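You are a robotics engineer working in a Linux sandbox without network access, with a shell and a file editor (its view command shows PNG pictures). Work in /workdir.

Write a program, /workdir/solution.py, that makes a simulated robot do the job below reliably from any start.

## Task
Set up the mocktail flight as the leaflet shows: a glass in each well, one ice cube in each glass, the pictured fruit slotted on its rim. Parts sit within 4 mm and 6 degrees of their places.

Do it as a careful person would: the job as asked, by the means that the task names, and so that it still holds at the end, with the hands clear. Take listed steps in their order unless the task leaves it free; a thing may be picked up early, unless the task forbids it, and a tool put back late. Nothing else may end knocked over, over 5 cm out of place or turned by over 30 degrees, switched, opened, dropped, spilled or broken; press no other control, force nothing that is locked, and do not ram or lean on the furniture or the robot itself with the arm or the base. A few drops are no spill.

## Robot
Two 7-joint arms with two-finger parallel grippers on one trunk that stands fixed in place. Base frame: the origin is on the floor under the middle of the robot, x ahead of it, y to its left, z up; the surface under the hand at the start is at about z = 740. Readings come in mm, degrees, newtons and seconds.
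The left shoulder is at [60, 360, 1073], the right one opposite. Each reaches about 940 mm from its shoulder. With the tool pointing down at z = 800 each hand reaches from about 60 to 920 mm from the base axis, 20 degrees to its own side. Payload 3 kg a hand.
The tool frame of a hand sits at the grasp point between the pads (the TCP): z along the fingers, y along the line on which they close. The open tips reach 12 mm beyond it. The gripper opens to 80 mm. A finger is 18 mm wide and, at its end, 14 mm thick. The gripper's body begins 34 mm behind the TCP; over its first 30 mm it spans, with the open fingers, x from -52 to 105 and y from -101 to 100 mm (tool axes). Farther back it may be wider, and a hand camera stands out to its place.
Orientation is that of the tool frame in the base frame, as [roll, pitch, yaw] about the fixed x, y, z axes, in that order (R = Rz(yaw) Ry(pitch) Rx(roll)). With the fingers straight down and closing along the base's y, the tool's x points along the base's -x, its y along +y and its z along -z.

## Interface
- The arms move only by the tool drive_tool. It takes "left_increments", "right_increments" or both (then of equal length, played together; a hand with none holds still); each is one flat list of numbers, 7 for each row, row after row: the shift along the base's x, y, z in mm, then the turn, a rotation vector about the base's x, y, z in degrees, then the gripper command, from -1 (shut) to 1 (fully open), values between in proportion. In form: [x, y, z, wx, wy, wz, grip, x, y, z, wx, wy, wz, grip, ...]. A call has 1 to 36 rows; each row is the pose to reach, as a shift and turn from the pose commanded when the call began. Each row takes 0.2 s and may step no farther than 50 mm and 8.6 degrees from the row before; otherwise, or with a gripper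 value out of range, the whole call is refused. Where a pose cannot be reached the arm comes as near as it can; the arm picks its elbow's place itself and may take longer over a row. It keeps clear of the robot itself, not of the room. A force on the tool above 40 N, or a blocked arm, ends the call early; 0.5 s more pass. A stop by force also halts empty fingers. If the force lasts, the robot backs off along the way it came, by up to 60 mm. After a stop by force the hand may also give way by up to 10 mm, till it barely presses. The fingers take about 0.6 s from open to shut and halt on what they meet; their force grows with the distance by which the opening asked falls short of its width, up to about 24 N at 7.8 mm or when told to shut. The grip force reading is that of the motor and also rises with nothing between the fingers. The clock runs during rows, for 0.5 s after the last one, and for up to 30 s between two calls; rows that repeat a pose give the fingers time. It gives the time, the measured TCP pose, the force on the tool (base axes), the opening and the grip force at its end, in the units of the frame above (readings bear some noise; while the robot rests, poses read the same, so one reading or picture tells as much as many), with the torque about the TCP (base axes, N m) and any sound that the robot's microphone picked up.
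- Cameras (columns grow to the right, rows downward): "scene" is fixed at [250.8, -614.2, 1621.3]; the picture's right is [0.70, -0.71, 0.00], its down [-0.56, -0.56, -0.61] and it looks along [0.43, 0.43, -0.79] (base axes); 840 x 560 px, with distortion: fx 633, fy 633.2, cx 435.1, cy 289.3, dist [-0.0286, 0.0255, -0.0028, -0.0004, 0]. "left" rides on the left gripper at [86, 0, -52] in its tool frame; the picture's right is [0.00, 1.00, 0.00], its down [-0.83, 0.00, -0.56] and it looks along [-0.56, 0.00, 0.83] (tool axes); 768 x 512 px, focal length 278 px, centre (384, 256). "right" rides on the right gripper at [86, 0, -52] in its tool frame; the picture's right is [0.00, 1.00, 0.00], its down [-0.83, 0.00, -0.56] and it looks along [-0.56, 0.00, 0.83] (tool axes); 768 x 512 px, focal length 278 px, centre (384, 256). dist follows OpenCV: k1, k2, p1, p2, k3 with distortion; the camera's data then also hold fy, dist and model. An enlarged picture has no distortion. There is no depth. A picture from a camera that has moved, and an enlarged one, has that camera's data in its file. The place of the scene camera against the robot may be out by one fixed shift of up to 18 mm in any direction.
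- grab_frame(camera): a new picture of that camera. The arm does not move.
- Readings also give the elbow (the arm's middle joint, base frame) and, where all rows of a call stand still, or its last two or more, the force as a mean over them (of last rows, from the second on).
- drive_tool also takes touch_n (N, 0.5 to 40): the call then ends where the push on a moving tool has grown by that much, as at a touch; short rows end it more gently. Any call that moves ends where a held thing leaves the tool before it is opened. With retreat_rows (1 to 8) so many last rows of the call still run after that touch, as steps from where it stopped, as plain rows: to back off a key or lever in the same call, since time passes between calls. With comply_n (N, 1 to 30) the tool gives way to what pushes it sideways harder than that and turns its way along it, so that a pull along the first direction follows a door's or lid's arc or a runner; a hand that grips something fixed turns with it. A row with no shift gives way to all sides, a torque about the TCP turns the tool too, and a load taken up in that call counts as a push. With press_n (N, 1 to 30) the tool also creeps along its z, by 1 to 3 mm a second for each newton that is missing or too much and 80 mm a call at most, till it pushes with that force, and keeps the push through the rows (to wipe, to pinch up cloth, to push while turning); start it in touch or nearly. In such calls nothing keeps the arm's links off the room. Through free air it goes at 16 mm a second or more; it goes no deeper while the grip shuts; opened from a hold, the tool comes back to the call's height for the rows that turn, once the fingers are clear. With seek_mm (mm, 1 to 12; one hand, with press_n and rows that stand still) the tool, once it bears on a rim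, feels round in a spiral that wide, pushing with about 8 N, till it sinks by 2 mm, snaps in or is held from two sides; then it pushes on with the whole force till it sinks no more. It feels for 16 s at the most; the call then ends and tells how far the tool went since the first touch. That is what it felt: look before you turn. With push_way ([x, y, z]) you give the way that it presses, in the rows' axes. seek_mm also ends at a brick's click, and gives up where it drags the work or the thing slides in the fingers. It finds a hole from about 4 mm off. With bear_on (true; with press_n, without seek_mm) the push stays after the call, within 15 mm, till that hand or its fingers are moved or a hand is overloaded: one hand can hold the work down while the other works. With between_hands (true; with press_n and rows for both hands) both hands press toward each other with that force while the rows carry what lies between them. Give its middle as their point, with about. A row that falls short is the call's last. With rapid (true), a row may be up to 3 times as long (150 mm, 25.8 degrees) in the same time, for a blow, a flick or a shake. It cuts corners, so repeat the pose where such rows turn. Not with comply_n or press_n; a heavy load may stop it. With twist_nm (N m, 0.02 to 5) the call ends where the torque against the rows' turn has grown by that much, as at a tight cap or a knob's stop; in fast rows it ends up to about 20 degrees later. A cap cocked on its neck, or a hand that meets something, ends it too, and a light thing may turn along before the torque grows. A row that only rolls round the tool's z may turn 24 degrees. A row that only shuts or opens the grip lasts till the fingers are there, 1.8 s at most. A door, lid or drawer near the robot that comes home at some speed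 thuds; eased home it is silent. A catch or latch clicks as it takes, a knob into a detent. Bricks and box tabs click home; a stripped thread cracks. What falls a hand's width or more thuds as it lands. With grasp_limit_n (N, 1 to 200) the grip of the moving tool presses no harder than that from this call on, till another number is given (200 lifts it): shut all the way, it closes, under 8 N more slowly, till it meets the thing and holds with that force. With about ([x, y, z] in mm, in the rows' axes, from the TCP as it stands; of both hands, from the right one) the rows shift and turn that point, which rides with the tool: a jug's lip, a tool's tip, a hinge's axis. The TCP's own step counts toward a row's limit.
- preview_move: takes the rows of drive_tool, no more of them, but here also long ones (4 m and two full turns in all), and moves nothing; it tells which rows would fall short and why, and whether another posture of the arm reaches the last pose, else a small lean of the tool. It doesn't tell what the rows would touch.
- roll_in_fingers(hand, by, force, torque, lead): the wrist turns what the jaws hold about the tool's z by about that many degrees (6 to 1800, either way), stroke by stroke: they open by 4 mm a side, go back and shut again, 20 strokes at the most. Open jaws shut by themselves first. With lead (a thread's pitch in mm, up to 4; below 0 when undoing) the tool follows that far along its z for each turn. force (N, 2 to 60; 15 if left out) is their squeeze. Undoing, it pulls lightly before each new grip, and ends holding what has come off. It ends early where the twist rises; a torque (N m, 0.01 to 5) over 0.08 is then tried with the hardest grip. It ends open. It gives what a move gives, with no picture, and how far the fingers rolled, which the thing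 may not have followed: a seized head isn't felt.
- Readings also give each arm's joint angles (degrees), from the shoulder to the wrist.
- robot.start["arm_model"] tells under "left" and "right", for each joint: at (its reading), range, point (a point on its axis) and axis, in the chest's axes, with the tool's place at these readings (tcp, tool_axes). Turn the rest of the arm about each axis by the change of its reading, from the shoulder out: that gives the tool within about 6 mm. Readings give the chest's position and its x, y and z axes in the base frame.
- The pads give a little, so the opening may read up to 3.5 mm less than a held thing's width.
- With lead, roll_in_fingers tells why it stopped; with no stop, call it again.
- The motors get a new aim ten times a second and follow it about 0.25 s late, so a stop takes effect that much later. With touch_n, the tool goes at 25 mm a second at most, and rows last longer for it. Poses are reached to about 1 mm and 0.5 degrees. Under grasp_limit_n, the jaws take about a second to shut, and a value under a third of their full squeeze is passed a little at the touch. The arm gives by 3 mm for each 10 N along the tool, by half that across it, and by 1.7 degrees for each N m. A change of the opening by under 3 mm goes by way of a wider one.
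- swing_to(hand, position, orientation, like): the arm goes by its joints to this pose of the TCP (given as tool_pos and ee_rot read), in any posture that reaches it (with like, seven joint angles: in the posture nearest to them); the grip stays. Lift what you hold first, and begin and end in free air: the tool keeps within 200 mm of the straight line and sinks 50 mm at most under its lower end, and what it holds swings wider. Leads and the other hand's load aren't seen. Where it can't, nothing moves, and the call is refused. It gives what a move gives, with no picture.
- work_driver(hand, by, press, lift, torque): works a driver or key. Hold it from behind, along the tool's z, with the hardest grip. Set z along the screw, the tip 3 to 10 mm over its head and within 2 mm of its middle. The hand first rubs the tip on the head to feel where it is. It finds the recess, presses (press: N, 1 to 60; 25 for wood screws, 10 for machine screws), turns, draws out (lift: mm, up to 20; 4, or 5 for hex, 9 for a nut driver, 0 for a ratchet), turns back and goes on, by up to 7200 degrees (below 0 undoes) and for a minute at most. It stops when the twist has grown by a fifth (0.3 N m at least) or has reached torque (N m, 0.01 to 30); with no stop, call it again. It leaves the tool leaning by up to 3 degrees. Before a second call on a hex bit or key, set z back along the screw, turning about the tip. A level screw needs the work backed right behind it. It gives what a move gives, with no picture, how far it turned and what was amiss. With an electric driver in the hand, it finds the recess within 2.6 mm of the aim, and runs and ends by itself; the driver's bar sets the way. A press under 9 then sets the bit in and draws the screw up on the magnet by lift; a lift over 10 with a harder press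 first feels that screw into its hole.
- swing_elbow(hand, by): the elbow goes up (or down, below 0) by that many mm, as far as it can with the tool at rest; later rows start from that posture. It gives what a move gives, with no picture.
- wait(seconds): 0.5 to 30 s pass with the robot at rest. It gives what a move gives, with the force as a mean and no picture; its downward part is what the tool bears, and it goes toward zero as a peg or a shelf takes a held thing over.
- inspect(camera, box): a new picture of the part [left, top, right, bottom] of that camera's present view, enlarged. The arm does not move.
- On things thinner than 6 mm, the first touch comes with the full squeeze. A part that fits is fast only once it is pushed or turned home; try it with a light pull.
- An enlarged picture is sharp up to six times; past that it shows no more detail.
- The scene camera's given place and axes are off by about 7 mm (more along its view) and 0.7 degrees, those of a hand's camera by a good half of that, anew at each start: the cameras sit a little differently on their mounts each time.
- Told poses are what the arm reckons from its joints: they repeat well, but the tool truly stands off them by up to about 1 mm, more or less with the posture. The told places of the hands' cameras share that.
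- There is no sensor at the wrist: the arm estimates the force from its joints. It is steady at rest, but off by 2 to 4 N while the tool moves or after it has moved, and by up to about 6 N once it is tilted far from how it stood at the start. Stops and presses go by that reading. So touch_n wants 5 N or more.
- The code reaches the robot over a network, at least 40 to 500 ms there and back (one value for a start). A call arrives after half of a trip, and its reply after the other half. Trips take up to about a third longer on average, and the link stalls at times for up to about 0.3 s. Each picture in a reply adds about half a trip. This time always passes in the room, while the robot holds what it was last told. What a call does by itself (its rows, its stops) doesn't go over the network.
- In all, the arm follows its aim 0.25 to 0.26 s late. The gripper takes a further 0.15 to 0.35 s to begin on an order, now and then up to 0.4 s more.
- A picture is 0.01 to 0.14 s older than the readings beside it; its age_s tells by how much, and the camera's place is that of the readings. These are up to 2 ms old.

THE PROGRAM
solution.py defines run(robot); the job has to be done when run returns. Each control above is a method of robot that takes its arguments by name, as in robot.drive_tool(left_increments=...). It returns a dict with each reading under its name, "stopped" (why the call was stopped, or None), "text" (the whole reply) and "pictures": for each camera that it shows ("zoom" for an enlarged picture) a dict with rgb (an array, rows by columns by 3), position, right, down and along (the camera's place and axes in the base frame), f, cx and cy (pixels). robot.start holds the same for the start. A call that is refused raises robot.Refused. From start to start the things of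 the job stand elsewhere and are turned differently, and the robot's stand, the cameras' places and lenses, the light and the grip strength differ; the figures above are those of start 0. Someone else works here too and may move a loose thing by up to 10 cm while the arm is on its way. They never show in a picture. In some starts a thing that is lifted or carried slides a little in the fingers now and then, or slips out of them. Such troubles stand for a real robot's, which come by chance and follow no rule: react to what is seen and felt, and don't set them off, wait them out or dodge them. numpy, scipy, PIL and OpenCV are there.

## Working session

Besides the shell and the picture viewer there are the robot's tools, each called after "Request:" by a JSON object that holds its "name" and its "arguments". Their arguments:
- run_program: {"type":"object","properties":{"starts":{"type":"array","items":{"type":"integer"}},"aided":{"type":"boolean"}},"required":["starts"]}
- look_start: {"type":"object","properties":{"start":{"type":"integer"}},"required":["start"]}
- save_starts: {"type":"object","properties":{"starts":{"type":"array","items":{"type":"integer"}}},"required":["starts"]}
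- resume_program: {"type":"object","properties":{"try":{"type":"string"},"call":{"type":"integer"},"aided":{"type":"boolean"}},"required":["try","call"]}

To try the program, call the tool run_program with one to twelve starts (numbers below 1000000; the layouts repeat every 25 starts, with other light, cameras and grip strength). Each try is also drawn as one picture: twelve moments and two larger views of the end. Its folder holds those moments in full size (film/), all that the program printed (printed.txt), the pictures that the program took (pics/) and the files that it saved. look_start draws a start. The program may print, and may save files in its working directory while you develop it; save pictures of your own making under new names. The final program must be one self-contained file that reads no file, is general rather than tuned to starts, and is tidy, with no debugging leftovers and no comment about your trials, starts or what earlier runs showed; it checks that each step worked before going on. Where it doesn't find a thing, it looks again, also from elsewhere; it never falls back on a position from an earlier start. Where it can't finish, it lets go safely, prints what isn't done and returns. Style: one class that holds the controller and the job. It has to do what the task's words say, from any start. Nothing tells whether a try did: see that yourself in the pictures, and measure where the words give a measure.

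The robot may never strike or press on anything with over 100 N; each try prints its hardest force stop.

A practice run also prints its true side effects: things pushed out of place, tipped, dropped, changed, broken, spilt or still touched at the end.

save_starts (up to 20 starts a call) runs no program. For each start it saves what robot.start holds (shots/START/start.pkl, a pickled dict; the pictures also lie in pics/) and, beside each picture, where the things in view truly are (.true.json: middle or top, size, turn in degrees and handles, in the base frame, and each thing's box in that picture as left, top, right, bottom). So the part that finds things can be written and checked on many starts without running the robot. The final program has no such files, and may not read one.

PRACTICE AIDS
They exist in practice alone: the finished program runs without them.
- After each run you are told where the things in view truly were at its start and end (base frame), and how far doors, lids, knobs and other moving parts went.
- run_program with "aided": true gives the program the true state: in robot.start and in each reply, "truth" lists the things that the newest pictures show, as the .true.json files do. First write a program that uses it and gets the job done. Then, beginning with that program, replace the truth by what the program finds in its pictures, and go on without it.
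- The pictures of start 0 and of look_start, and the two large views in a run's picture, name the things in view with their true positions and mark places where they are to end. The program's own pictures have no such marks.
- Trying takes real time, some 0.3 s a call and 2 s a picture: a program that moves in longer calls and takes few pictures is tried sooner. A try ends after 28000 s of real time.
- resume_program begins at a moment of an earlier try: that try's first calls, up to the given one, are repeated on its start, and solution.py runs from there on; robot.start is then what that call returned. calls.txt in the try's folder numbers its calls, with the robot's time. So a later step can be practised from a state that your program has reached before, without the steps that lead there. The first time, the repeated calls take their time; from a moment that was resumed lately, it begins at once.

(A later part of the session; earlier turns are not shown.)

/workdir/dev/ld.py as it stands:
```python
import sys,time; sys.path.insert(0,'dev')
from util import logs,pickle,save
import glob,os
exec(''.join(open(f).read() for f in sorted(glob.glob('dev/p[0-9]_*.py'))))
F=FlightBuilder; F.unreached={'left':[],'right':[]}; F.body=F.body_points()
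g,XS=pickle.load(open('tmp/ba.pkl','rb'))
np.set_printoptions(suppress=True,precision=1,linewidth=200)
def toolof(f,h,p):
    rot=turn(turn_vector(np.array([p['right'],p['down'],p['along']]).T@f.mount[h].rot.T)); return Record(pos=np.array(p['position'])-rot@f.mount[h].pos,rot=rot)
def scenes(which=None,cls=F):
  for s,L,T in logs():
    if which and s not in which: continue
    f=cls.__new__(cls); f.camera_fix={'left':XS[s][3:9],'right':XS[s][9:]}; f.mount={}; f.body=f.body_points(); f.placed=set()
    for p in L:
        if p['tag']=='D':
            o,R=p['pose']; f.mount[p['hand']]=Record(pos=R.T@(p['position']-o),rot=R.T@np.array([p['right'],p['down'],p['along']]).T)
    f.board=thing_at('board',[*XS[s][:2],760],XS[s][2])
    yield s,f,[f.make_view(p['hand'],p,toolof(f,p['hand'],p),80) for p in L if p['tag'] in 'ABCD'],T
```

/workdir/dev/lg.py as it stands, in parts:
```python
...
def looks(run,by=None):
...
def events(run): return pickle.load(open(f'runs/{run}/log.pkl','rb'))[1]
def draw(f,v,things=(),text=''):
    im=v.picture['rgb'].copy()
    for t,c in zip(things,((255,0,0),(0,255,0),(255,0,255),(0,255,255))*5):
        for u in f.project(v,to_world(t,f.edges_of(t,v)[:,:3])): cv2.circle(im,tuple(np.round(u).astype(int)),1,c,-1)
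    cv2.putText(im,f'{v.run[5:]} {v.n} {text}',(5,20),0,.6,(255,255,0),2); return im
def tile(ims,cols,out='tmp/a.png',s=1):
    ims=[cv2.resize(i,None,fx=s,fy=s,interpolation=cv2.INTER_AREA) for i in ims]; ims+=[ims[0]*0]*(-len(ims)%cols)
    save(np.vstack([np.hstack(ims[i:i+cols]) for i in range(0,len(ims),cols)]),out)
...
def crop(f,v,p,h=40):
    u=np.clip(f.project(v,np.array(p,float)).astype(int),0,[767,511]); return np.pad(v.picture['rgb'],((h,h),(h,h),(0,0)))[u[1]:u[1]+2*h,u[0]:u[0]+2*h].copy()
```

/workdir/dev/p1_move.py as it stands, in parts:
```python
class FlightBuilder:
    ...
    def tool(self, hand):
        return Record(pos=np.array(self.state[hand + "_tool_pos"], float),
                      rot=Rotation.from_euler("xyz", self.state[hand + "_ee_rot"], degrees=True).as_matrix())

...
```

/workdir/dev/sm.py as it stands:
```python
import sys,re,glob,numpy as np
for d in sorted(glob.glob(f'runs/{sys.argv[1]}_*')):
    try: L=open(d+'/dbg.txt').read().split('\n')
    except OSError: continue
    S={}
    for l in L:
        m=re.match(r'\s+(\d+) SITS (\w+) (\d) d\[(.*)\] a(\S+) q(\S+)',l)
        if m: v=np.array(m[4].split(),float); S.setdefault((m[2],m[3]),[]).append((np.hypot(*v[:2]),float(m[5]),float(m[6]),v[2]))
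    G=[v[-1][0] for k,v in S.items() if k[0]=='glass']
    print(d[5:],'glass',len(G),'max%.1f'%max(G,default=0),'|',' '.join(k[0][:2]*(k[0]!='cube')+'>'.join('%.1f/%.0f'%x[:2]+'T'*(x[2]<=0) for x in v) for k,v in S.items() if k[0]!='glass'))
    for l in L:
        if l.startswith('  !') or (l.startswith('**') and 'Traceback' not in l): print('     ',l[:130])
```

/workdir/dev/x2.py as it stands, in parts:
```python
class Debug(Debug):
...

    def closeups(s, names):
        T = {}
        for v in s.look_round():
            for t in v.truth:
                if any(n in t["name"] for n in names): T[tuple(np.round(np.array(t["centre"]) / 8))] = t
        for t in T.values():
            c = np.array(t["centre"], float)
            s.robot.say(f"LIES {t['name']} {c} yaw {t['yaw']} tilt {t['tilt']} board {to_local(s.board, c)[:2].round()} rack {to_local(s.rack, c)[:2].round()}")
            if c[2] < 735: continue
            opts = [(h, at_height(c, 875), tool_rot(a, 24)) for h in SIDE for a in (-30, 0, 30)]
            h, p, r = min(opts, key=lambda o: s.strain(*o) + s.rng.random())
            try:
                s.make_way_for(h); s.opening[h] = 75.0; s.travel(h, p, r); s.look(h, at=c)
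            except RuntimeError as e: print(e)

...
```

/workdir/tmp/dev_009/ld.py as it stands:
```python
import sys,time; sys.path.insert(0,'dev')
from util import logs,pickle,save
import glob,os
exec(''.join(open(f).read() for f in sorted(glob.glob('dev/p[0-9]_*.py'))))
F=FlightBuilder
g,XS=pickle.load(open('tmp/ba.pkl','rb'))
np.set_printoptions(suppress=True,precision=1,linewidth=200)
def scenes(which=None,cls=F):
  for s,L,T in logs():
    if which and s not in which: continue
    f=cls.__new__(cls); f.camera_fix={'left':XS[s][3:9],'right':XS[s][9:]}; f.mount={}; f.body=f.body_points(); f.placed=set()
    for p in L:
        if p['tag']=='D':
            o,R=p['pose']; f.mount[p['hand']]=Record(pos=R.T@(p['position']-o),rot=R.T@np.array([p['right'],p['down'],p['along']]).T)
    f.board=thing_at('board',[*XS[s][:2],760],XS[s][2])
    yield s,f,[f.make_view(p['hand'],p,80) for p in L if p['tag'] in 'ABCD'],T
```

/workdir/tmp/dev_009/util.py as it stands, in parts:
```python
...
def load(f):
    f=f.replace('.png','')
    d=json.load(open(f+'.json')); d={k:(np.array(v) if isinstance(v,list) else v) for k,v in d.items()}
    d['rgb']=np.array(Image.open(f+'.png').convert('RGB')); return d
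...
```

```bash
cd /workdir && python3 dev/sm.py 030; grep -n -B12 -A3 "slipped" runs/030_start146/dbg.txt | cut -c1-200; grep -n -B8 -A3 "glass slipped" runs/030_start133/dbg.txt | cut -c1-200; grep -n -B8 -A3 "missed" runs/030_start137/dbg.txt | cut -c1-200
```

```text
030_start130 glass 6 max1.8 | 0.4/0 2.4/16T>2.5/-0T 3.7/-1>0.4/1 1.0/0 0.8/0 1.6/0 wa0.6/-0>0.7/-0 le2.2/-2>2.2/-2 li1.5/0>1.6/-0 or1.6/0>1.5/0 ki1.1/-1>1.1/-1 pi0.7/-0>0.7/0
      ** The flight is set up.
030_start133 glass 5 max1.5 | 0.9/-0 0.8/-0 3.9/8>1.0/8>1.0/0 0.9/0 4.2/-42T>0.3/-42T>0.1/0T wa1.0/-0>1.0/-0 le0.7/1>0.7/0 li2.7/12>0.6/-0>0.4/-0 or2.7/0>0.6/0>0.5/0 ki1.1/0>0.9/0
        !81 right [663.2, 136.0, 846.9] w36.7 stopped in row 3 (right hand): the held thing left the tool; the commanded pose is now the
      ** glass for well 3: the glass slipped out of the fingers
      ** glass for well 6: none is to be seen
      ** glass for well 6: none is to be seen
      ** glass for well 6: none is to be seen
      ** glass for well 6: none is to be seen
        !510 right [797.1, -413.4, 798.1] w2.9 stopped in row 2 (right hand): the held thing left the tool; the commanded pose is now th
      ** cube for well 2: the cube slipped out of the fingers
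      ** Not done: glass for well 6, cube for well 6, pineapple for well 6.
030_start137 glass 6 max1.1 | 0.6/1 0.1/0 1.2/-0 0.2/-0 0.3/-0 1.5/2 wa0.6/-0>0.6/-0 li1.0/-1>1.0/-1 le1.2/-1>0.9/-1 ki0.5/-1>0.6/-1>0.5/-1 or1.5/-2>1.5/-2 pi1.0/-0>1.0/-0
      ** cube for well 4: the fingers missed the cube
        !414 right [872.1, -87.7, 852.2] w40.2 stopped in row 4 (right hand): the held thing left the tool; the commanded pose is now th
      ** kiwi for well 4: the kiwi slipped out of the fingers
      ** The flight is set up.
030_start141 glass 6 max1.4 | 0.9/0 0.3/0 4.1/-1>0.4/-2 0.7/-0 0.2/0 0.8/-0 wa0.6/0>0.6/0 le2.3/0>2.2/0 li2.0/-4>2.0/-3 ki0.6/-0>0.8/-0 or2.1/-0>2.2/-0 pi1.3/-0>1.3/-0
      ** glass for well 4: the glass is not where it was
        !484 right [598.9, -275.3, 792.9] w54.2 stopped in row 2 (right hand): the held thing left the tool; the commanded pose is now t
      ** The flight is set up.
030_start144 glass 6 max1.4 | 0.5/0 2.2/2 0.3/0 1.1/-3 1.4/-0 0.6/-0 wa1.0/0>0.9/0 le1.9/-2>1.9/-2 li1.1/-5>0.3/0>0.3/0 or2.1/-1>2.1/-1 ki0.8/0>0.8/0 pi1.2/-0>1.4/-0
      ** glass for well 2: the glass is not where it was
      ** The flight is set up.
030_start146 glass 6 max1.6 | 1.2/0 0.6/0 0.4/-0 1.8/0 1.0/0 2.4/-1>0.4/-1 wa0.4/0>0.6/0 le0.8/0>0.8/0 li2.2/4>0.6/0>0.5/0 or2.0/2>2.0/2 ki0.6/0>0.6/0 pi11.0/-12
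      ** glass for well 2: the glass is not where it was
        !527 left [705.6, 206.3, 838.0] w38.1 stopped in row 19 (left hand): the held thing left the tool; the commanded pose is now the
      ** pineapple for well 6: the pineapple slipped out of the fingers
      ** pineapple for well 6: it did not stay in its place
      ** pineapple for well 6: none is to be seen
      ** pineapple for well 6: none is to be seen
      ** Not done: pineapple for well 6.
365-  515 let go at [843.1 189.7 844.4] F[-0.3, -0.3, 1.4] stop False w42.8 q[ -11.   58.   29.   79.  -61.   28. -129.]
366-  519 check_board board q0.84 s0.59 [864.3 122.2 761. ] y91.0 l0.0 moved[ 0.2 -0.1  0.9] ERR[-1.  -0.3  1. ] y0 tilt0
367-  519 check_board board q0.84 s0.59 [864.3 122.2 761. ] y91.0 l0.0 moved[ 0.2 -0.1  0.9] ERR[-1.  -0.3  1. ] y0 tilt0
368-  519 inspect_place kiwi q1.00 s1.00 [843.7 189.7 825.1] y0.7 l0.0 moved[-0.4  0.5 -2.9] ERR[-0.3 -1.3 -1.9] y-0 tilt0
369-  519 check_board board q0.86 s0.58 [864.3 122.2 761. ] y91.0 l0.0 moved[-0.  0.  0.] ERR[-1.1 -0.3  1. ] y0 tilt0
370-  519 check_board board q0.86 s0.58 [864.3 122.2 761. ] y91.0 l0.0 moved[-0.  0.  0.] ERR[-1.1 -0.3  1. ] y0 tilt0
371-  519 place_shown glass q0.96 s0.91 [843.7 165.8 829.1] y1.0 l0.0 moved[-0.8 -0.1  1.1] ERR[-0.3 -0.2  2.6] y0 tilt0
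372-  519 SITS kiwi 3 d[ 0.4  0.5 -4. ] a0.3 q1.00
373-519 t1136 PICK_UP pineapple [ 650. -101.  788.] left h-9 t29 rise16 c0.0
374-  521 spot pineapple q0.98 s1.00 [ 649.6 -103.   787. ] y-7.9 l0.0 moved[-0.4 -1.7 -1. ]
375-  w48.3 q[ 16.  54.  27.  89. -74.  32. -98.]
376-  !527 left [705.6, 206.3, 838.0] w38.1 stopped in row 19 (left hand): the held thing left the tool; the commanded pose is now the measured one []
377:** pineapple for well 6: the pineapple slipped out of the fingers
378-554 SURVEY board[864. 122.] y91 q0.83 glass0 cube0 fruit0 placed17 rack1 tray1 leaf1
379-576 SURVEY board[864. 122.] y91 q0.83 glass0 cube0 fruit0 placed17 rack1 tray1 leaf1
380-  578 check_board board q0.86 s0.30 [864.3 121.7 760.5] y91.0 l0.0 moved[ 0.3 -0.2  0.5] ERR[-1.1 -0.8  0.5] y0 tilt0
26-  70 inspect_place glass q0.99 s1.00 [ 839.2 -119.1  828. ] y11.3 l0.0 moved[-1.4 -0.1  0. ] ERR[0.2 0.9 1.5] y0 tilt0
27-  70 check_board board q0.95 s0.42 [833.4  14.1 761. ] y101.3 l0.0 moved[ 0.  0. -0.] ERR[-0.3  0.3  1. ] y0 tilt0
28-  70 check_board board q0.95 s0.42 [833.4  14.1 761. ] y101.3 l0.0 moved[ 0.  0. -0.] ERR[-0.3  0.3  1. ] y0 tilt0
29-  70 SITS glass 1 d[-1.4 -0.1  0. ] a-0.0 q0.99
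30-72 t148 PICK_UP glass [662. 137. 815.] right h12 t29 rise-4 c0.0
31-  74 spot glass q0.97 s1.00 [662.7 137.5 816.5] y-0.4 l0.0 moved[0.8 0.9 1.5] ERR[-0.3  1.5  2. ] y0 tilt0
32-  w51.8 q[  36.   53.    4.   84.  -44.   23. -117.]
33-  !81 right [663.2, 136.0, 846.9] w36.7 stopped in row 3 (right hand): the held thing left the tool; the commanded pose is now the measured one []
34:** glass for well 3: the glass slipped out of the fingers
35-107 SURVEY board[833.  15.] y101 q0.96 glass3 cube6 fruit6 placed2 rack1 tray1 leaf1
36-129 SURVEY board[833.  15.] y101 q0.96 glass3 cube6 fruit6 placed2 rack1 tray1 leaf1
37-  131 check_board board q0.94 s0.42 [833.1  12.9 761.2] y101.2 l0.0 moved[-0.1 -1.7  1.2] ERR[-0.6 -0.9  1.2] y0 tilt0
155-  236 place_shown glass q0.96 s1.00 [864.1  25.5 826.9] y3.9 l0.0 moved[-0.8  0.8 -0.6] ERR[ 0.1 -0.5  0.4] y0 tilt0
156-  236 SITS cube 2 d[ 0.4 -1.1  1.6] a-0.1 q1.00
157-236 t499 PICK_UP cube [ 840. -464.  750.] right h-3 t34 rise10 c0.1
158-  238 spot cube q1.00 s1.00 [ 840.9 -463.7  751.7] y-93.2 l0.0 moved[ 1.1 -0.2  1.7] ERR[-0.1  0.3  1.7] y-0 tilt0
159-  238 spot cube q0.97 s1.00 [ 841.9 -463.7  756.1] y-4.3 l90.0 moved[ 2.1 -0.2  6.1] ERR[0.9 0.3 6.1] y-1 tilt0
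160-  240 spot cube q1.00 s1.00 [ 840.9 -464.1  751.3] y176.9 l0.0 moved[ 0.  -0.4 -0.4] ERR[-0.1 -0.1  1.3] y-0 tilt0
161-  240 spot cube q0.99 s1.00 [ 842.1 -464.1  754.8] y175.2 l90.0 moved[ 1.2 -0.4  3.1] ERR[ 1.1 -0.1  4.8] y-2 tilt0
162-  w0.3 q[ -12.   61.    5.   85.    0.    0. -187.]
163:** cube for well 4: the fingers missed the cube
164-269 SURVEY board[848. -20.] y-86 q0.84 glass0 cube3 fruit6 placed9 rack1 tray1 leaf1
165-269 t561 PICK_UP cube [ 775. -508.  750.] right h-3 t34 rise10 c0.1
166-  272 spot cube q1.00 s1.00 [ 776.2 -508.   751.9] y-3.3 l0.0 moved[ 0.9 -0.1  1.9] ERR[ 0.2 -0.   1.9] y-0 tilt0
```

```bash
cd /workdir && cat > tmp/q.py <<'E'
exec(open('dev/lg.py').read())
ims=[]
for run in ('030_start133','030_start146'):
    for f,v in looks(run,['recover']):
        print(run,v.n,v.tool.pos,[(t['name'],t['centre'],t['tilt']) for t in v.truth if t['tilt']>3]); ims.append(draw(f,v))
    for e in events(run):
        if (run[-1]=='3' and 78<=e[0]<=86) or (run[-1]=='6' and 526<=e[0]<=530): print(e[0],e[1],e[2],e[3][e[1]+'_tool_pos'],e[3][e[1]+'_ee_rot'],e[3][e[1]+'_grip_width'],e[3]['time_s'],e[3]['stopped'])
tile(ims[:4],2,s=0.8)
E
python3 tmp/q.py; sed -n 78,86p runs/030_start133/calls.txt | cut -c1-700
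```

```text
030_start133 83 [663.  136.8 847.2] [('tasting glass', [684.0, 62.0, 766.0], 90)]
030_start133 202 [730.5 217.7 862.2] [('tasting glass', [756.0, -61.0, 765.0], 90)]
030_start133 252 [730.7 217.7 861.7] [('tasting glass', [756.0, -61.0, 765.0], 90)]
030_start133 302 [730.  217.8 861.8] [('tasting glass', [756.0, -61.0, 765.0], 90)]
030_start133 352 [730.2 217.7 861.9] [('tasting glass', [756.0, -61.0, 765.0], 90)]
030_start133 512 [ 797.3 -413.1  798. ] [('tasting glass', [747.0, 3.0, 768.0], 81)]
78 right {'touch_n': 9} [663.1, 137.7, 813.3] [180.0, -28.9, 11.9] 64.6 155.4 None
79 right {'grasp_limit_n': 12} [663.1, 137.7, 813.3] [180.0, -29.0, 11.9] 51.8 158.6 None
80 right {} [663.0, 137.5, 848.9] [180.0, -28.9, 11.9] 52.4 160.3 None
81 right {} [663.2, 136.0, 846.9] [179.9, -29.0, 12.1] 36.7 161.5 stopped in row 3 (right hand): the held thing left the tool; the commanded pose is now the measured one
82 right {} [663.0, 136.8, 847.2] [180.0, -29.0, 12.1] 0.0 163.7 None
84 right {} [663.0, 136.8, 847.2] [180.0, -29.0, 12.1] 7.9 165.8 None
85 right {} [663.6, 136.7, 940.8] [180.0, -29.0, 12.1] 7.9 168.0 None
86 left {} [680.1, 460.1, 969.8] [179.9, -18.0, 18.1] 6.1 168.9 None
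030_start146 53 [733.6   5.3 856.2] []
030_start146 529 [705.1 203.4 838.2] []
030_start146 581 [798.3 364.4 886.7] []
030_start146 630 [798.8 364.2 886.9] []
030_start146 679 [798.3 364.5 887.1] []
526 left {} [649.9, -102.6, 838.5] [-180.0, -29.0, -7.8] 48.3 1154.7 None
527 left {} [705.6, 206.3, 838.0] [179.8, -29.1, -2.5] 38.1 1159.6 stopped in row 19 (left hand): the held thing left the tool; the commanded pose is now the measured one
528 left {} [705.1, 203.4, 838.2] [179.8, -29.1, -2.6] 0.0 1162.1 None
530 right {} [680.1, -516.8, 970.0] [-179.9, -17.7, -21.7] 79.6 1163.9 None
78 155.4 s drive_tool
79 158.6 s drive_tool
80 160.3 s drive_tool
81 161.5 s drive_tool
82 163.7 s drive_tool
83 163.9 s grab_frame
84 165.8 s drive_tool
85 168.0 s drive_tool
86 168.9 s drive_tool
```

View /workdir/tmp/a.png

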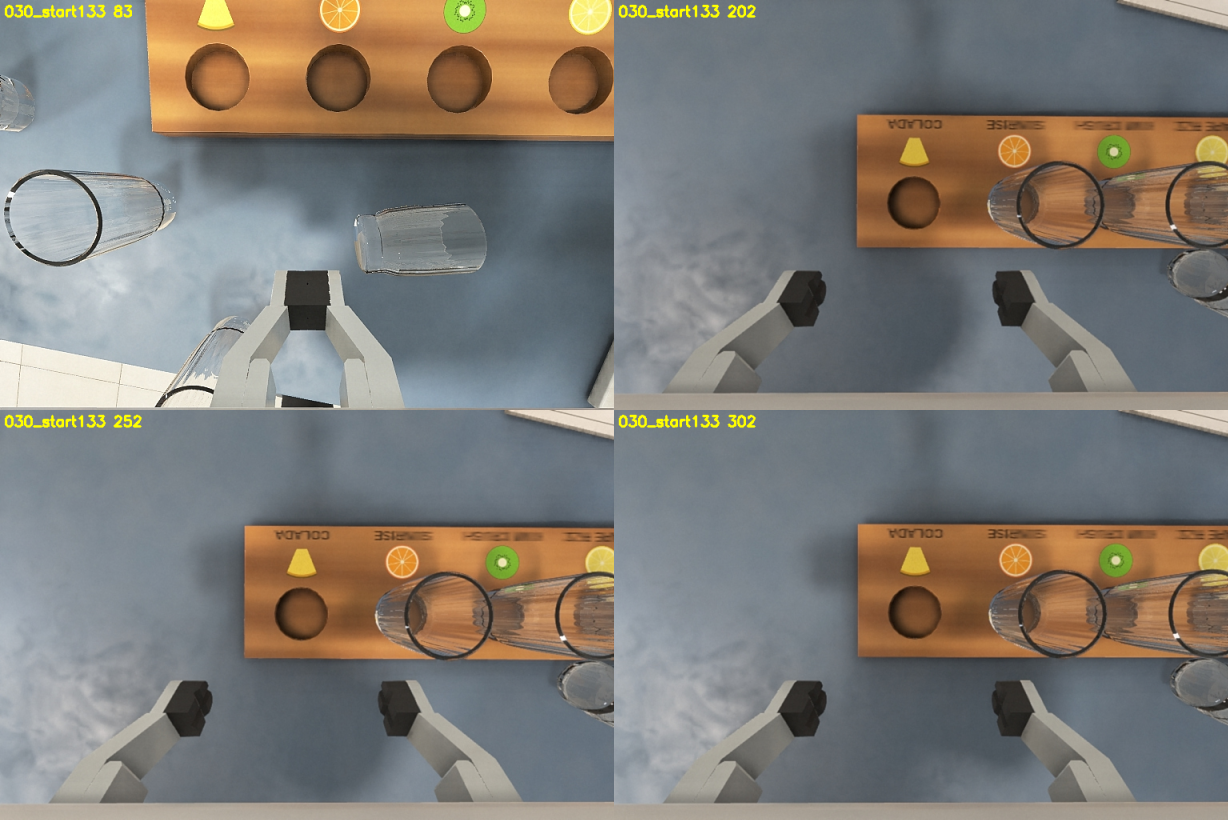

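```bash
cd /workdir && grep -h LIES runs/029_*/dbg.txt | grep -v "glass.*tilt 0" | cut -c1-130; cat > tmp/q.py <<'E'
exec(open('dev/lg.py').read())
ims=[]
for f,v in looks('029_*',['closeups']):
    t=min(v.truth,key=lambda t:np.linalg.norm(np.array(t['centre'])-v.at))
    if 'glass' in t['name'] and t['tilt']<20: continue
    im=crop(f,v,v.at,130); cv2.putText(im,f"{v.run[14:]} {v.n} t{t['tilt']}",(5,20),0,.6,(255,255,0),2); ims.append(im)
tile(ims,7,s=0.8)
for r in pickle.load(open('tmp/strays.pkl','rb')): print(r['run'],r['n'],len(r['looks']),list(r.keys()))
E
python3 tmp/q.py; cat dev/ld.py
```

```text
LIES lime wheel [707.  -3. 763.] yaw -88.0 tilt 0 board [  -7. -140.] rack [ 73. 187.]
LIES watermelon wedge [727.  10. 764.] yaw -86.0 tilt 0 board [ -17. -118.] rack [ 93. 200.]
LIES lemon wheel [ 653. -231.  777.] yaw -90.0 tilt 0 board [ 211. -226.] rack [ 18. -41.]
LIES kiwi slice [762. -88. 762.] yaw -85.0 tilt 0 board [ 85. -97.] rack [128. 102.]
LIES orange wheel [ 594. -230.  756.] yaw 158.0 tilt 90 board [ 202. -284.] rack [-41. -40.]
LIES lime wheel [ 608. -205.  785.] yaw -90.0 tilt 0 board [  76. -224.] rack [-27.  85.]
LIES watermelon wedge [ 695. -144.  764.] yaw -91.0 tilt 0 board [  11. -140.] rack [ 60. 146.]
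LIES lemon wheel [ 738. -241.  765.] yaw -91.0 tilt 0 board [106. -92.] rack [103.  49.]
LIES kiwi slice [ 648. -251.  774.] yaw 88.0 tilt 180 board [ 120. -182.] rack [13. 39.]
LIES orange wheel [ 690. -346.  780.] yaw -91.0 tilt 0 board [ 213. -135.] rack [ 55. -56.]
LIES tasting glass [742. -11. 765.] yaw -70.0 tilt 90 board [-124.  -99.] rack [107. 279.]
LIES tasting glass [ 831. -147.  787.] yaw -101.0 tilt 90 board [ 8. -4.] rack [196. 143.]
LIES tasting glass [748. -98. 767.] yaw -176.0 tilt 81 board [-37. -89.] rack [113. 192.]
LIES lime wheel [851. 199. 775.] yaw 88.0 tilt 101 board [-224.   16.] rack [207. 446.]
LIES watermelon wedge [853. 119. 775.] yaw -92.0 tilt 46 board [-144.   20.] rack [212. 366.]
LIES lemon wheel [ 595. -153.  785.] yaw -92.0 tilt 0 board [ 134. -231.] rack [-36.  85.]
LIES kiwi slice [ 659. -186.  774.] yaw -92.0 tilt 0 board [ 166. -166.] rack [29. 55.]
LIES orange wheel [ 706. -295.  768.] yaw -66.0 tilt 0 board [ 273. -116.] rack [ 80. -53.]
LIES tasting glass [911. 273. 768.] yaw -84.0 tilt 81 board [-300.   74.] rack [264. 522.]
LIES tasting glass [801. 219. 787.] yaw -146.0 tilt 90 board [-243.  -34.] rack [156. 464.]
LIES lime wheel [697. 104. 744.] yaw -82.0 tilt 90 board [-154. -103.] rack [ 37. 312.]
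LIES watermelon wedge [719. -62. 764.] yaw -90.0 tilt 0 board [ 12. -81.] rack [ 62. 147.]
LIES lemon wheel [767. -14. 765.] yaw -142.0 tilt 90 board [-36. -33.] rack [109. 195.]
LIES kiwi slice [ 618. -207.  785.] yaw -91.0 tilt 0 board [ 157. -182.] rack [-37.   0.]
LIES orange wheel [ 752. -269.  789.] yaw -90.0 tilt 0 board [219. -48.] rack [ 98. -60.]
029_start16 104 10 ['run', 'n', 'state', 'looks', 'truth']
029_start16 194 10 ['run', 'n', 'state', 'looks', 'truth']
029_start18 103 10 ['run', 'n', 'state', 'looks', 'truth']
029_start18 191 10 ['run', 'n', 'state', 'looks', 'truth']
029_start20 106 10 ['run', 'n', 'state', 'looks', 'truth']
029_start20 196 10 ['run', 'n', 'state', 'looks', 'truth']
029_start5 106 10 ['run', 'n', 'state', 'looks', 'truth']
029_start5 196 10 ['run', 'n', 'state', 'looks', 'truth']
027_start83 501 10 ['run', 'n', 'state', 'looks', 'truth']
028_start16 135 10 ['run', 'n', 'state', 'looks', 'truth']
016_start58 517 10 ['run', 'n', 'state', 'looks', 'truth']
012_start26 402 10 ['run', 'n', 'state', 'looks', 'truth']
import sys,time; sys.path.insert(0,'dev')
from util import logs,pickle,save
import glob,os
exec(''.join(open(f).read() for f in sorted(glob.glob('dev/p[0-9]_*.py'))))
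F=FlightBuilder; F.unreached={'left':[],'right':[]}; F.body=F.body_points()
g,XS=pickle.load(open('tmp/ba.pkl','rb'))
np.set_printoptions(suppress=True,precision=1,linewidth=200)
def toolof(f,h,p):
    rot=turn(turn_vector(np.array([p['right'],p['down'],p['along']]).T@f.mount[h].rot.T)); return Record(pos=np.array(p['position'])-rot@f.mount[h].pos,rot=rot)
def scenes(which=None,cls=F):
  for s,L,T in logs():
    if which and s not in which: continue
    f=cls.__new__(cls); f.camera_fix={'left':XS[s][3:9],'right':XS[s][9:]}; f.mount={}; f.body=f.body_points(); f.placed=set()
    for p in L:
        if p['tag']=='D':
            o,R=p['pose']; f.mount[p['hand']]=Record(pos=R.T@(p['position']-o),rot=R.T@np.array([p['right'],p['down'],p['along']]).T)
    f.board=thing_at('board',[*XS[s][:2],760],XS[s][2])
    yield s,f,[f.make_view(p['hand'],p,toolof(f,p['hand'],p),80) for p in L if p['tag'] in 'ABCD'],T
```

View /workdir/tmp/a.png

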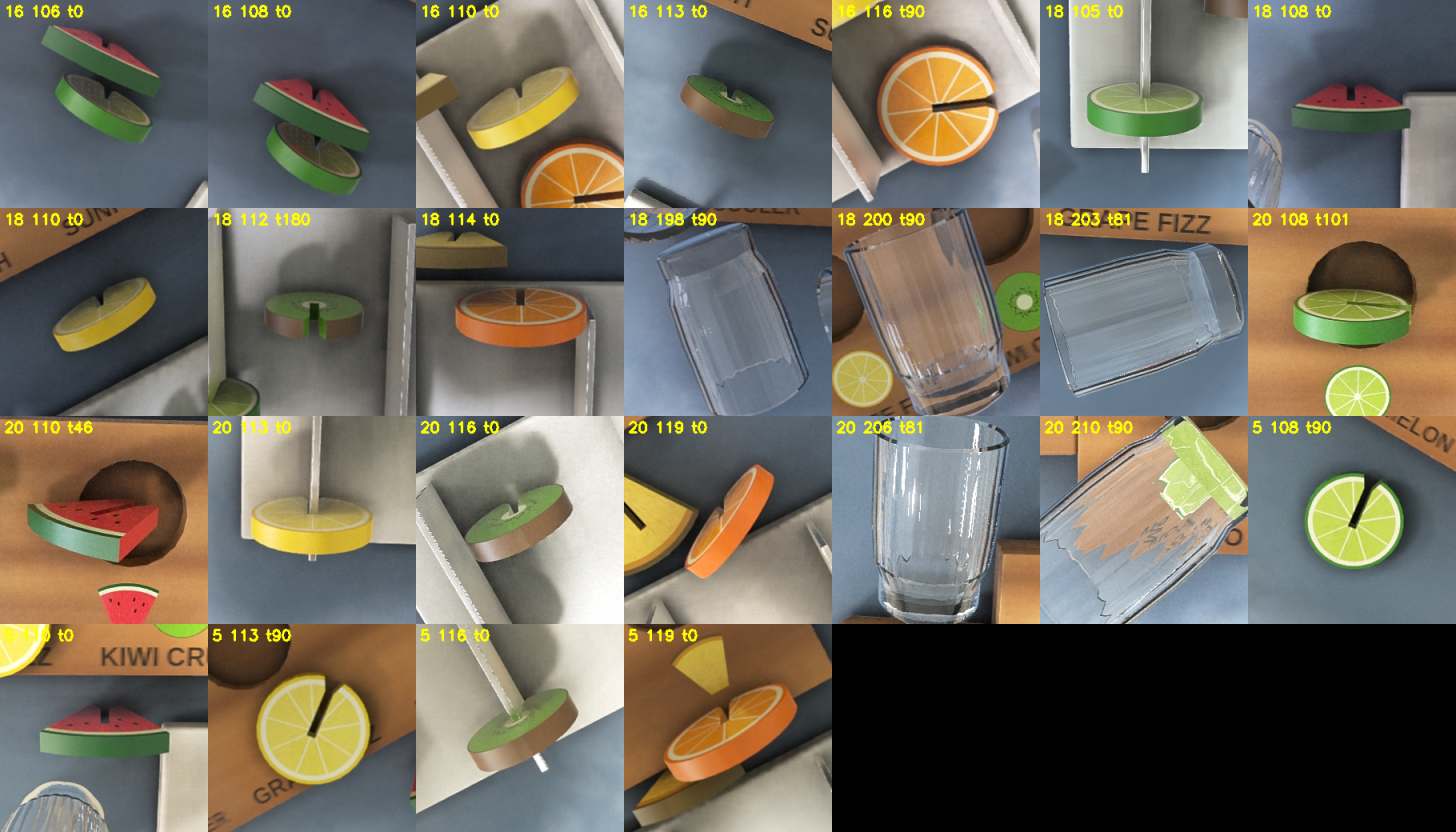

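```bash
cd /workdir && cat > tmp/q.py <<'E'
exec(open('dev/lg.py').read())
R=pickle.load(open('tmp/strays.pkl','rb'))
R=[r for r in R if not r['run'].startswith('030')]
for run,ns in (('030_start133',(107,226,536)),('030_start146',(554,))):
    L=[l for l in pickle.load(open(f'runs/{run}/log.pkl','rb'))[0] if l['by']=='look_round']
    G=[L[i:i+10] for i in range(0,len(L),10)]
    for n in ns:
        g=min(G,key=lambda g:abs(g[-1]['n']-n)); T={}
        for l in g:
            for t in l['truth']: T[(t['name'],)+tuple(np.round(np.array(t['centre'])/8))]=t
        R.append(dict(run=run,n=g[-1]['n'],state=g[-1]['state'],looks=g,truth=list(T.values())))
pickle.dump(R,open('tmp/strays.pkl','wb'))
for r in R:
    T=r['truth']; T=T.values() if isinstance(T,dict) else T
    print(r['run'],r['n'],[(t['name'][:6],t['centre'],t['tilt']) for t in T if t['tilt']>5 and 'cube' not in t['name']])
print(list(T)[0])
E
python3 tmp/q.py
```

```text
029_start16 104 [('orange', [594.0, -230.0, 756.0], 90)]
029_start16 194 [('lime w', [743.0, -80.0, 750.0], 89), ('waterm', [753.0, 6.0, 744.0], 90), ('kiwi s', [772.0, -88.0, 744.0], 90), ('orange', [594.0, -230.0, 756.0], 90)]
029_start18 103 [('kiwi s', [648.0, -251.0, 774.0], 180)]
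029_start18 191 [('waterm', [642.0, -133.0, 744.0], 90), ('tastin', [742.0, -11.0, 765.0], 90), ('tastin', [831.0, -147.0, 787.0], 90), ('kiwi s', [648.0, -252.0, 774.0], 180), ('tastin', [748.0, -98.0, 767.0], 81)]
029_start20 106 [('lime w', [851.0, 199.0, 775.0], 101), ('waterm', [853.0, 119.0, 775.0], 46)]
029_start20 196 [('lime w', [866.0, 179.0, 765.0], 90), ('waterm', [853.0, 119.0, 775.0], 46), ('tastin', [911.0, 273.0, 768.0], 81), ('tastin', [801.0, 219.0, 787.0], 90)]
029_start5 106 [('lime w', [697.0, 104.0, 744.0], 90), ('lemon ', [767.0, -14.0, 765.0], 90)]
029_start5 196 [('lime w', [697.0, 104.0, 744.0], 90), ('waterm', [716.0, -62.0, 744.0], 90), ('lemon ', [767.0, -14.0, 765.0], 90)]
027_start83 501 []
028_start16 135 []
016_start58 517 []
012_start26 402 [('waterm', [874.0, 149.0, 839.0], 44)]
030_start133 107 [('tastin', [684.0, 62.0, 766.0], 90)]
030_start133 227 [('tastin', [756.0, -61.0, 765.0], 90)]
030_start133 536 [('tastin', [747.0, 3.0, 768.0], 81)]
030_start146 554 []
{'name': 'flight board', 'centre': [866.0, 85.0, 750.0], 'size': [615.0, 116.0, 21.0], 'yaw': 91.0, 'tilt': 0, 'foot_top_z': [740.0, 761.0]}
```

```bash
cd /workdir && sed -n 378,400p runs/030_start146/dbg.txt | cut -c1-170; cat > tmp/q.py <<'E'
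exec(open('dev/lg.py').read())
last=None
for l in pickle.load(open('runs/030_start146/log.pkl','rb'))[0]:
    t=[(t['centre'],t['yaw'],t['tilt']) for t in l['truth'] or [] if 'pine' in t['name']]
    if t and t!=last: print(l['n'],l['by'],t); last=t
R=pickle.load(open('tmp/strays.pkl','rb'))
for r in R[8:12]+R[-1:]: print(r['run'],[(t['name'][:5],t['centre'],t['tilt']) for t in r['truth'] if 'cube' not in t['name'] and 'glass' not in t['name']])
ims=[draw(f,v) for f,v in looks('030_start146',[529,578,580,581])]
tile(ims,2,s=0.7)
E
python3 tmp/q.py
```

```text
554 SURVEY board[864. 122.] y91 q0.83 glass0 cube0 fruit0 placed17 rack1 tray1 leaf1
576 SURVEY board[864. 122.] y91 q0.83 glass0 cube0 fruit0 placed17 rack1 tray1 leaf1
  578 check_board board q0.86 s0.30 [864.3 121.7 760.5] y91.0 l0.0 moved[ 0.3 -0.2  0.5] ERR[-1.1 -0.8  0.5] y0 tilt0
  578 check_board board q0.86 s0.30 [864.3 121.7 760.5] y91.0 l0.0 moved[ 0.3 -0.2  0.5] ERR[-1.1 -0.8  0.5] y0 tilt0
  578 inspect_place pineapple q0.72 s1.00 [847.9 357.8 829.2] y12.5 l0.0 moved[ 6.9 -7.   1.7]
  578 check_board board q0.89 s0.29 [864.3 121.7 760.5] y91.0 l0.0 moved[-0.  0.  0.] ERR[-1.1 -0.8  0.5] y0 tilt0
  578 check_board board q0.89 s0.29 [864.3 121.7 760.5] y91.0 l0.0 moved[-0.  0.  0.] ERR[-1.1 -0.8  0.5] y0 tilt0
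  578 place_shown glass q0.95 s0.91 [840.7 342.2 828.8] y1.0 l0.0 moved[-0.7  0.8  1.2] ERR[-0.3 -0.8  2.3] y0 tilt0
  578 SITS pineapple 5 d[ 7.7 -7.8  0.4] a-11.5 q0.72
  580 check_board board q0.86 s0.30 [864.3 121.7 760.5] y91.0 l0.0 moved[ 0.  0. -0.] ERR[-1.1 -0.8  0.5] y0 tilt0
  580 check_board board q0.86 s0.30 [864.3 121.7 760.5] y91.0 l0.0 moved[ 0.  0. -0.] ERR[-1.1 -0.8  0.5] y0 tilt0
  580 inspect_place pineapple q0.65 s1.00 [847.9 358.  827.8] y12.2 l0.0 moved[ 7.  -6.8  0.3]
  580 check_board board q0.86 s0.30 [864.3 121.7 760.5] y91.0 l0.0 moved[-0.  0. -0.] ERR[-1.1 -0.8  0.5] y0 tilt0
  580 check_board board q0.86 s0.30 [864.3 121.7 760.5] y91.0 l0.0 moved[-0.  0. -0.] ERR[-1.1 -0.8  0.5] y0 tilt0
  580 place_shown glass q0.95 s1.00 [840.6 342.2 828.7] y1.0 l0.0 moved[-0.8  0.9  1.2] ERR[-0.4 -0.8  2.2] y0 tilt0
** pineapple for well 6: it did not stay in its place
605 SURVEY board[865. 122.] y91 q0.77 glass0 cube0 fruit0 placed17 rack1 tray1 leaf1
627 SURVEY board[865. 122.] y91 q0.77 glass0 cube0 fruit0 placed17 rack1 tray1 leaf1
  629 check_board board q0.86 s0.30 [864.6 121.4 760.5] y91.1 l0.0 moved[ 0.1 -0.7  0.5] ERR[-0.7 -1.1  0.5] y0 tilt0
  629 check_board board q0.86 s0.30 [864.6 121.4 760.5] y91.1 l0.0 moved[ 0.1 -0.7  0.5] ERR[-0.7 -1.1  0.5] y0 tilt0
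  629 inspect_place pineapple q0.66 s1.00 [847.7 357.6 829.3] y13.3 l0.0 moved[ 6.6 -6.8  1.8]
  629 check_board board q0.86 s0.30 [864.6 121.4 760.6] y91.1 l0.0 moved[-0. -0.  0.] ERR[-0.7 -1.1  0.6] y0 tilt0
  629 check_board board q0.86 s0.30 [864.6 121.4 760.6] y91.1 l0.0 moved[-0. -0.  0.] ERR[-0.7 -1.1  0.6] y0 tilt0
027_start83 []
028_start16 []
016_start58 []
012_start26 [('fligh', [848.0, 88.0, 750.0], 0), ('lime ', [672.0, -155.0, 785.0], 0), ('water', [874.0, 149.0, 839.0], 44), ('lemon', [679.0, -325.0, 785.0], 0), ('kiwi ', [604.0, -243.0, 785.0], 0), ('orang', [607.0, -328.0, 785.0], 0), ('pinea', [676.0, -240.0, 782.0], 0)]
030_start146 [('fligh', [866.0, 85.0, 750.0], 0), ('lime ', [849.0, -73.0, 824.0], 0), ('water', [848.0, 13.0, 821.0], 0), ('lemon', [846.0, 103.0, 824.0], 0), ('kiwi ', [844.0, 191.0, 824.0], 0), ('orang', [845.0, 279.0, 824.0], 0)]
```

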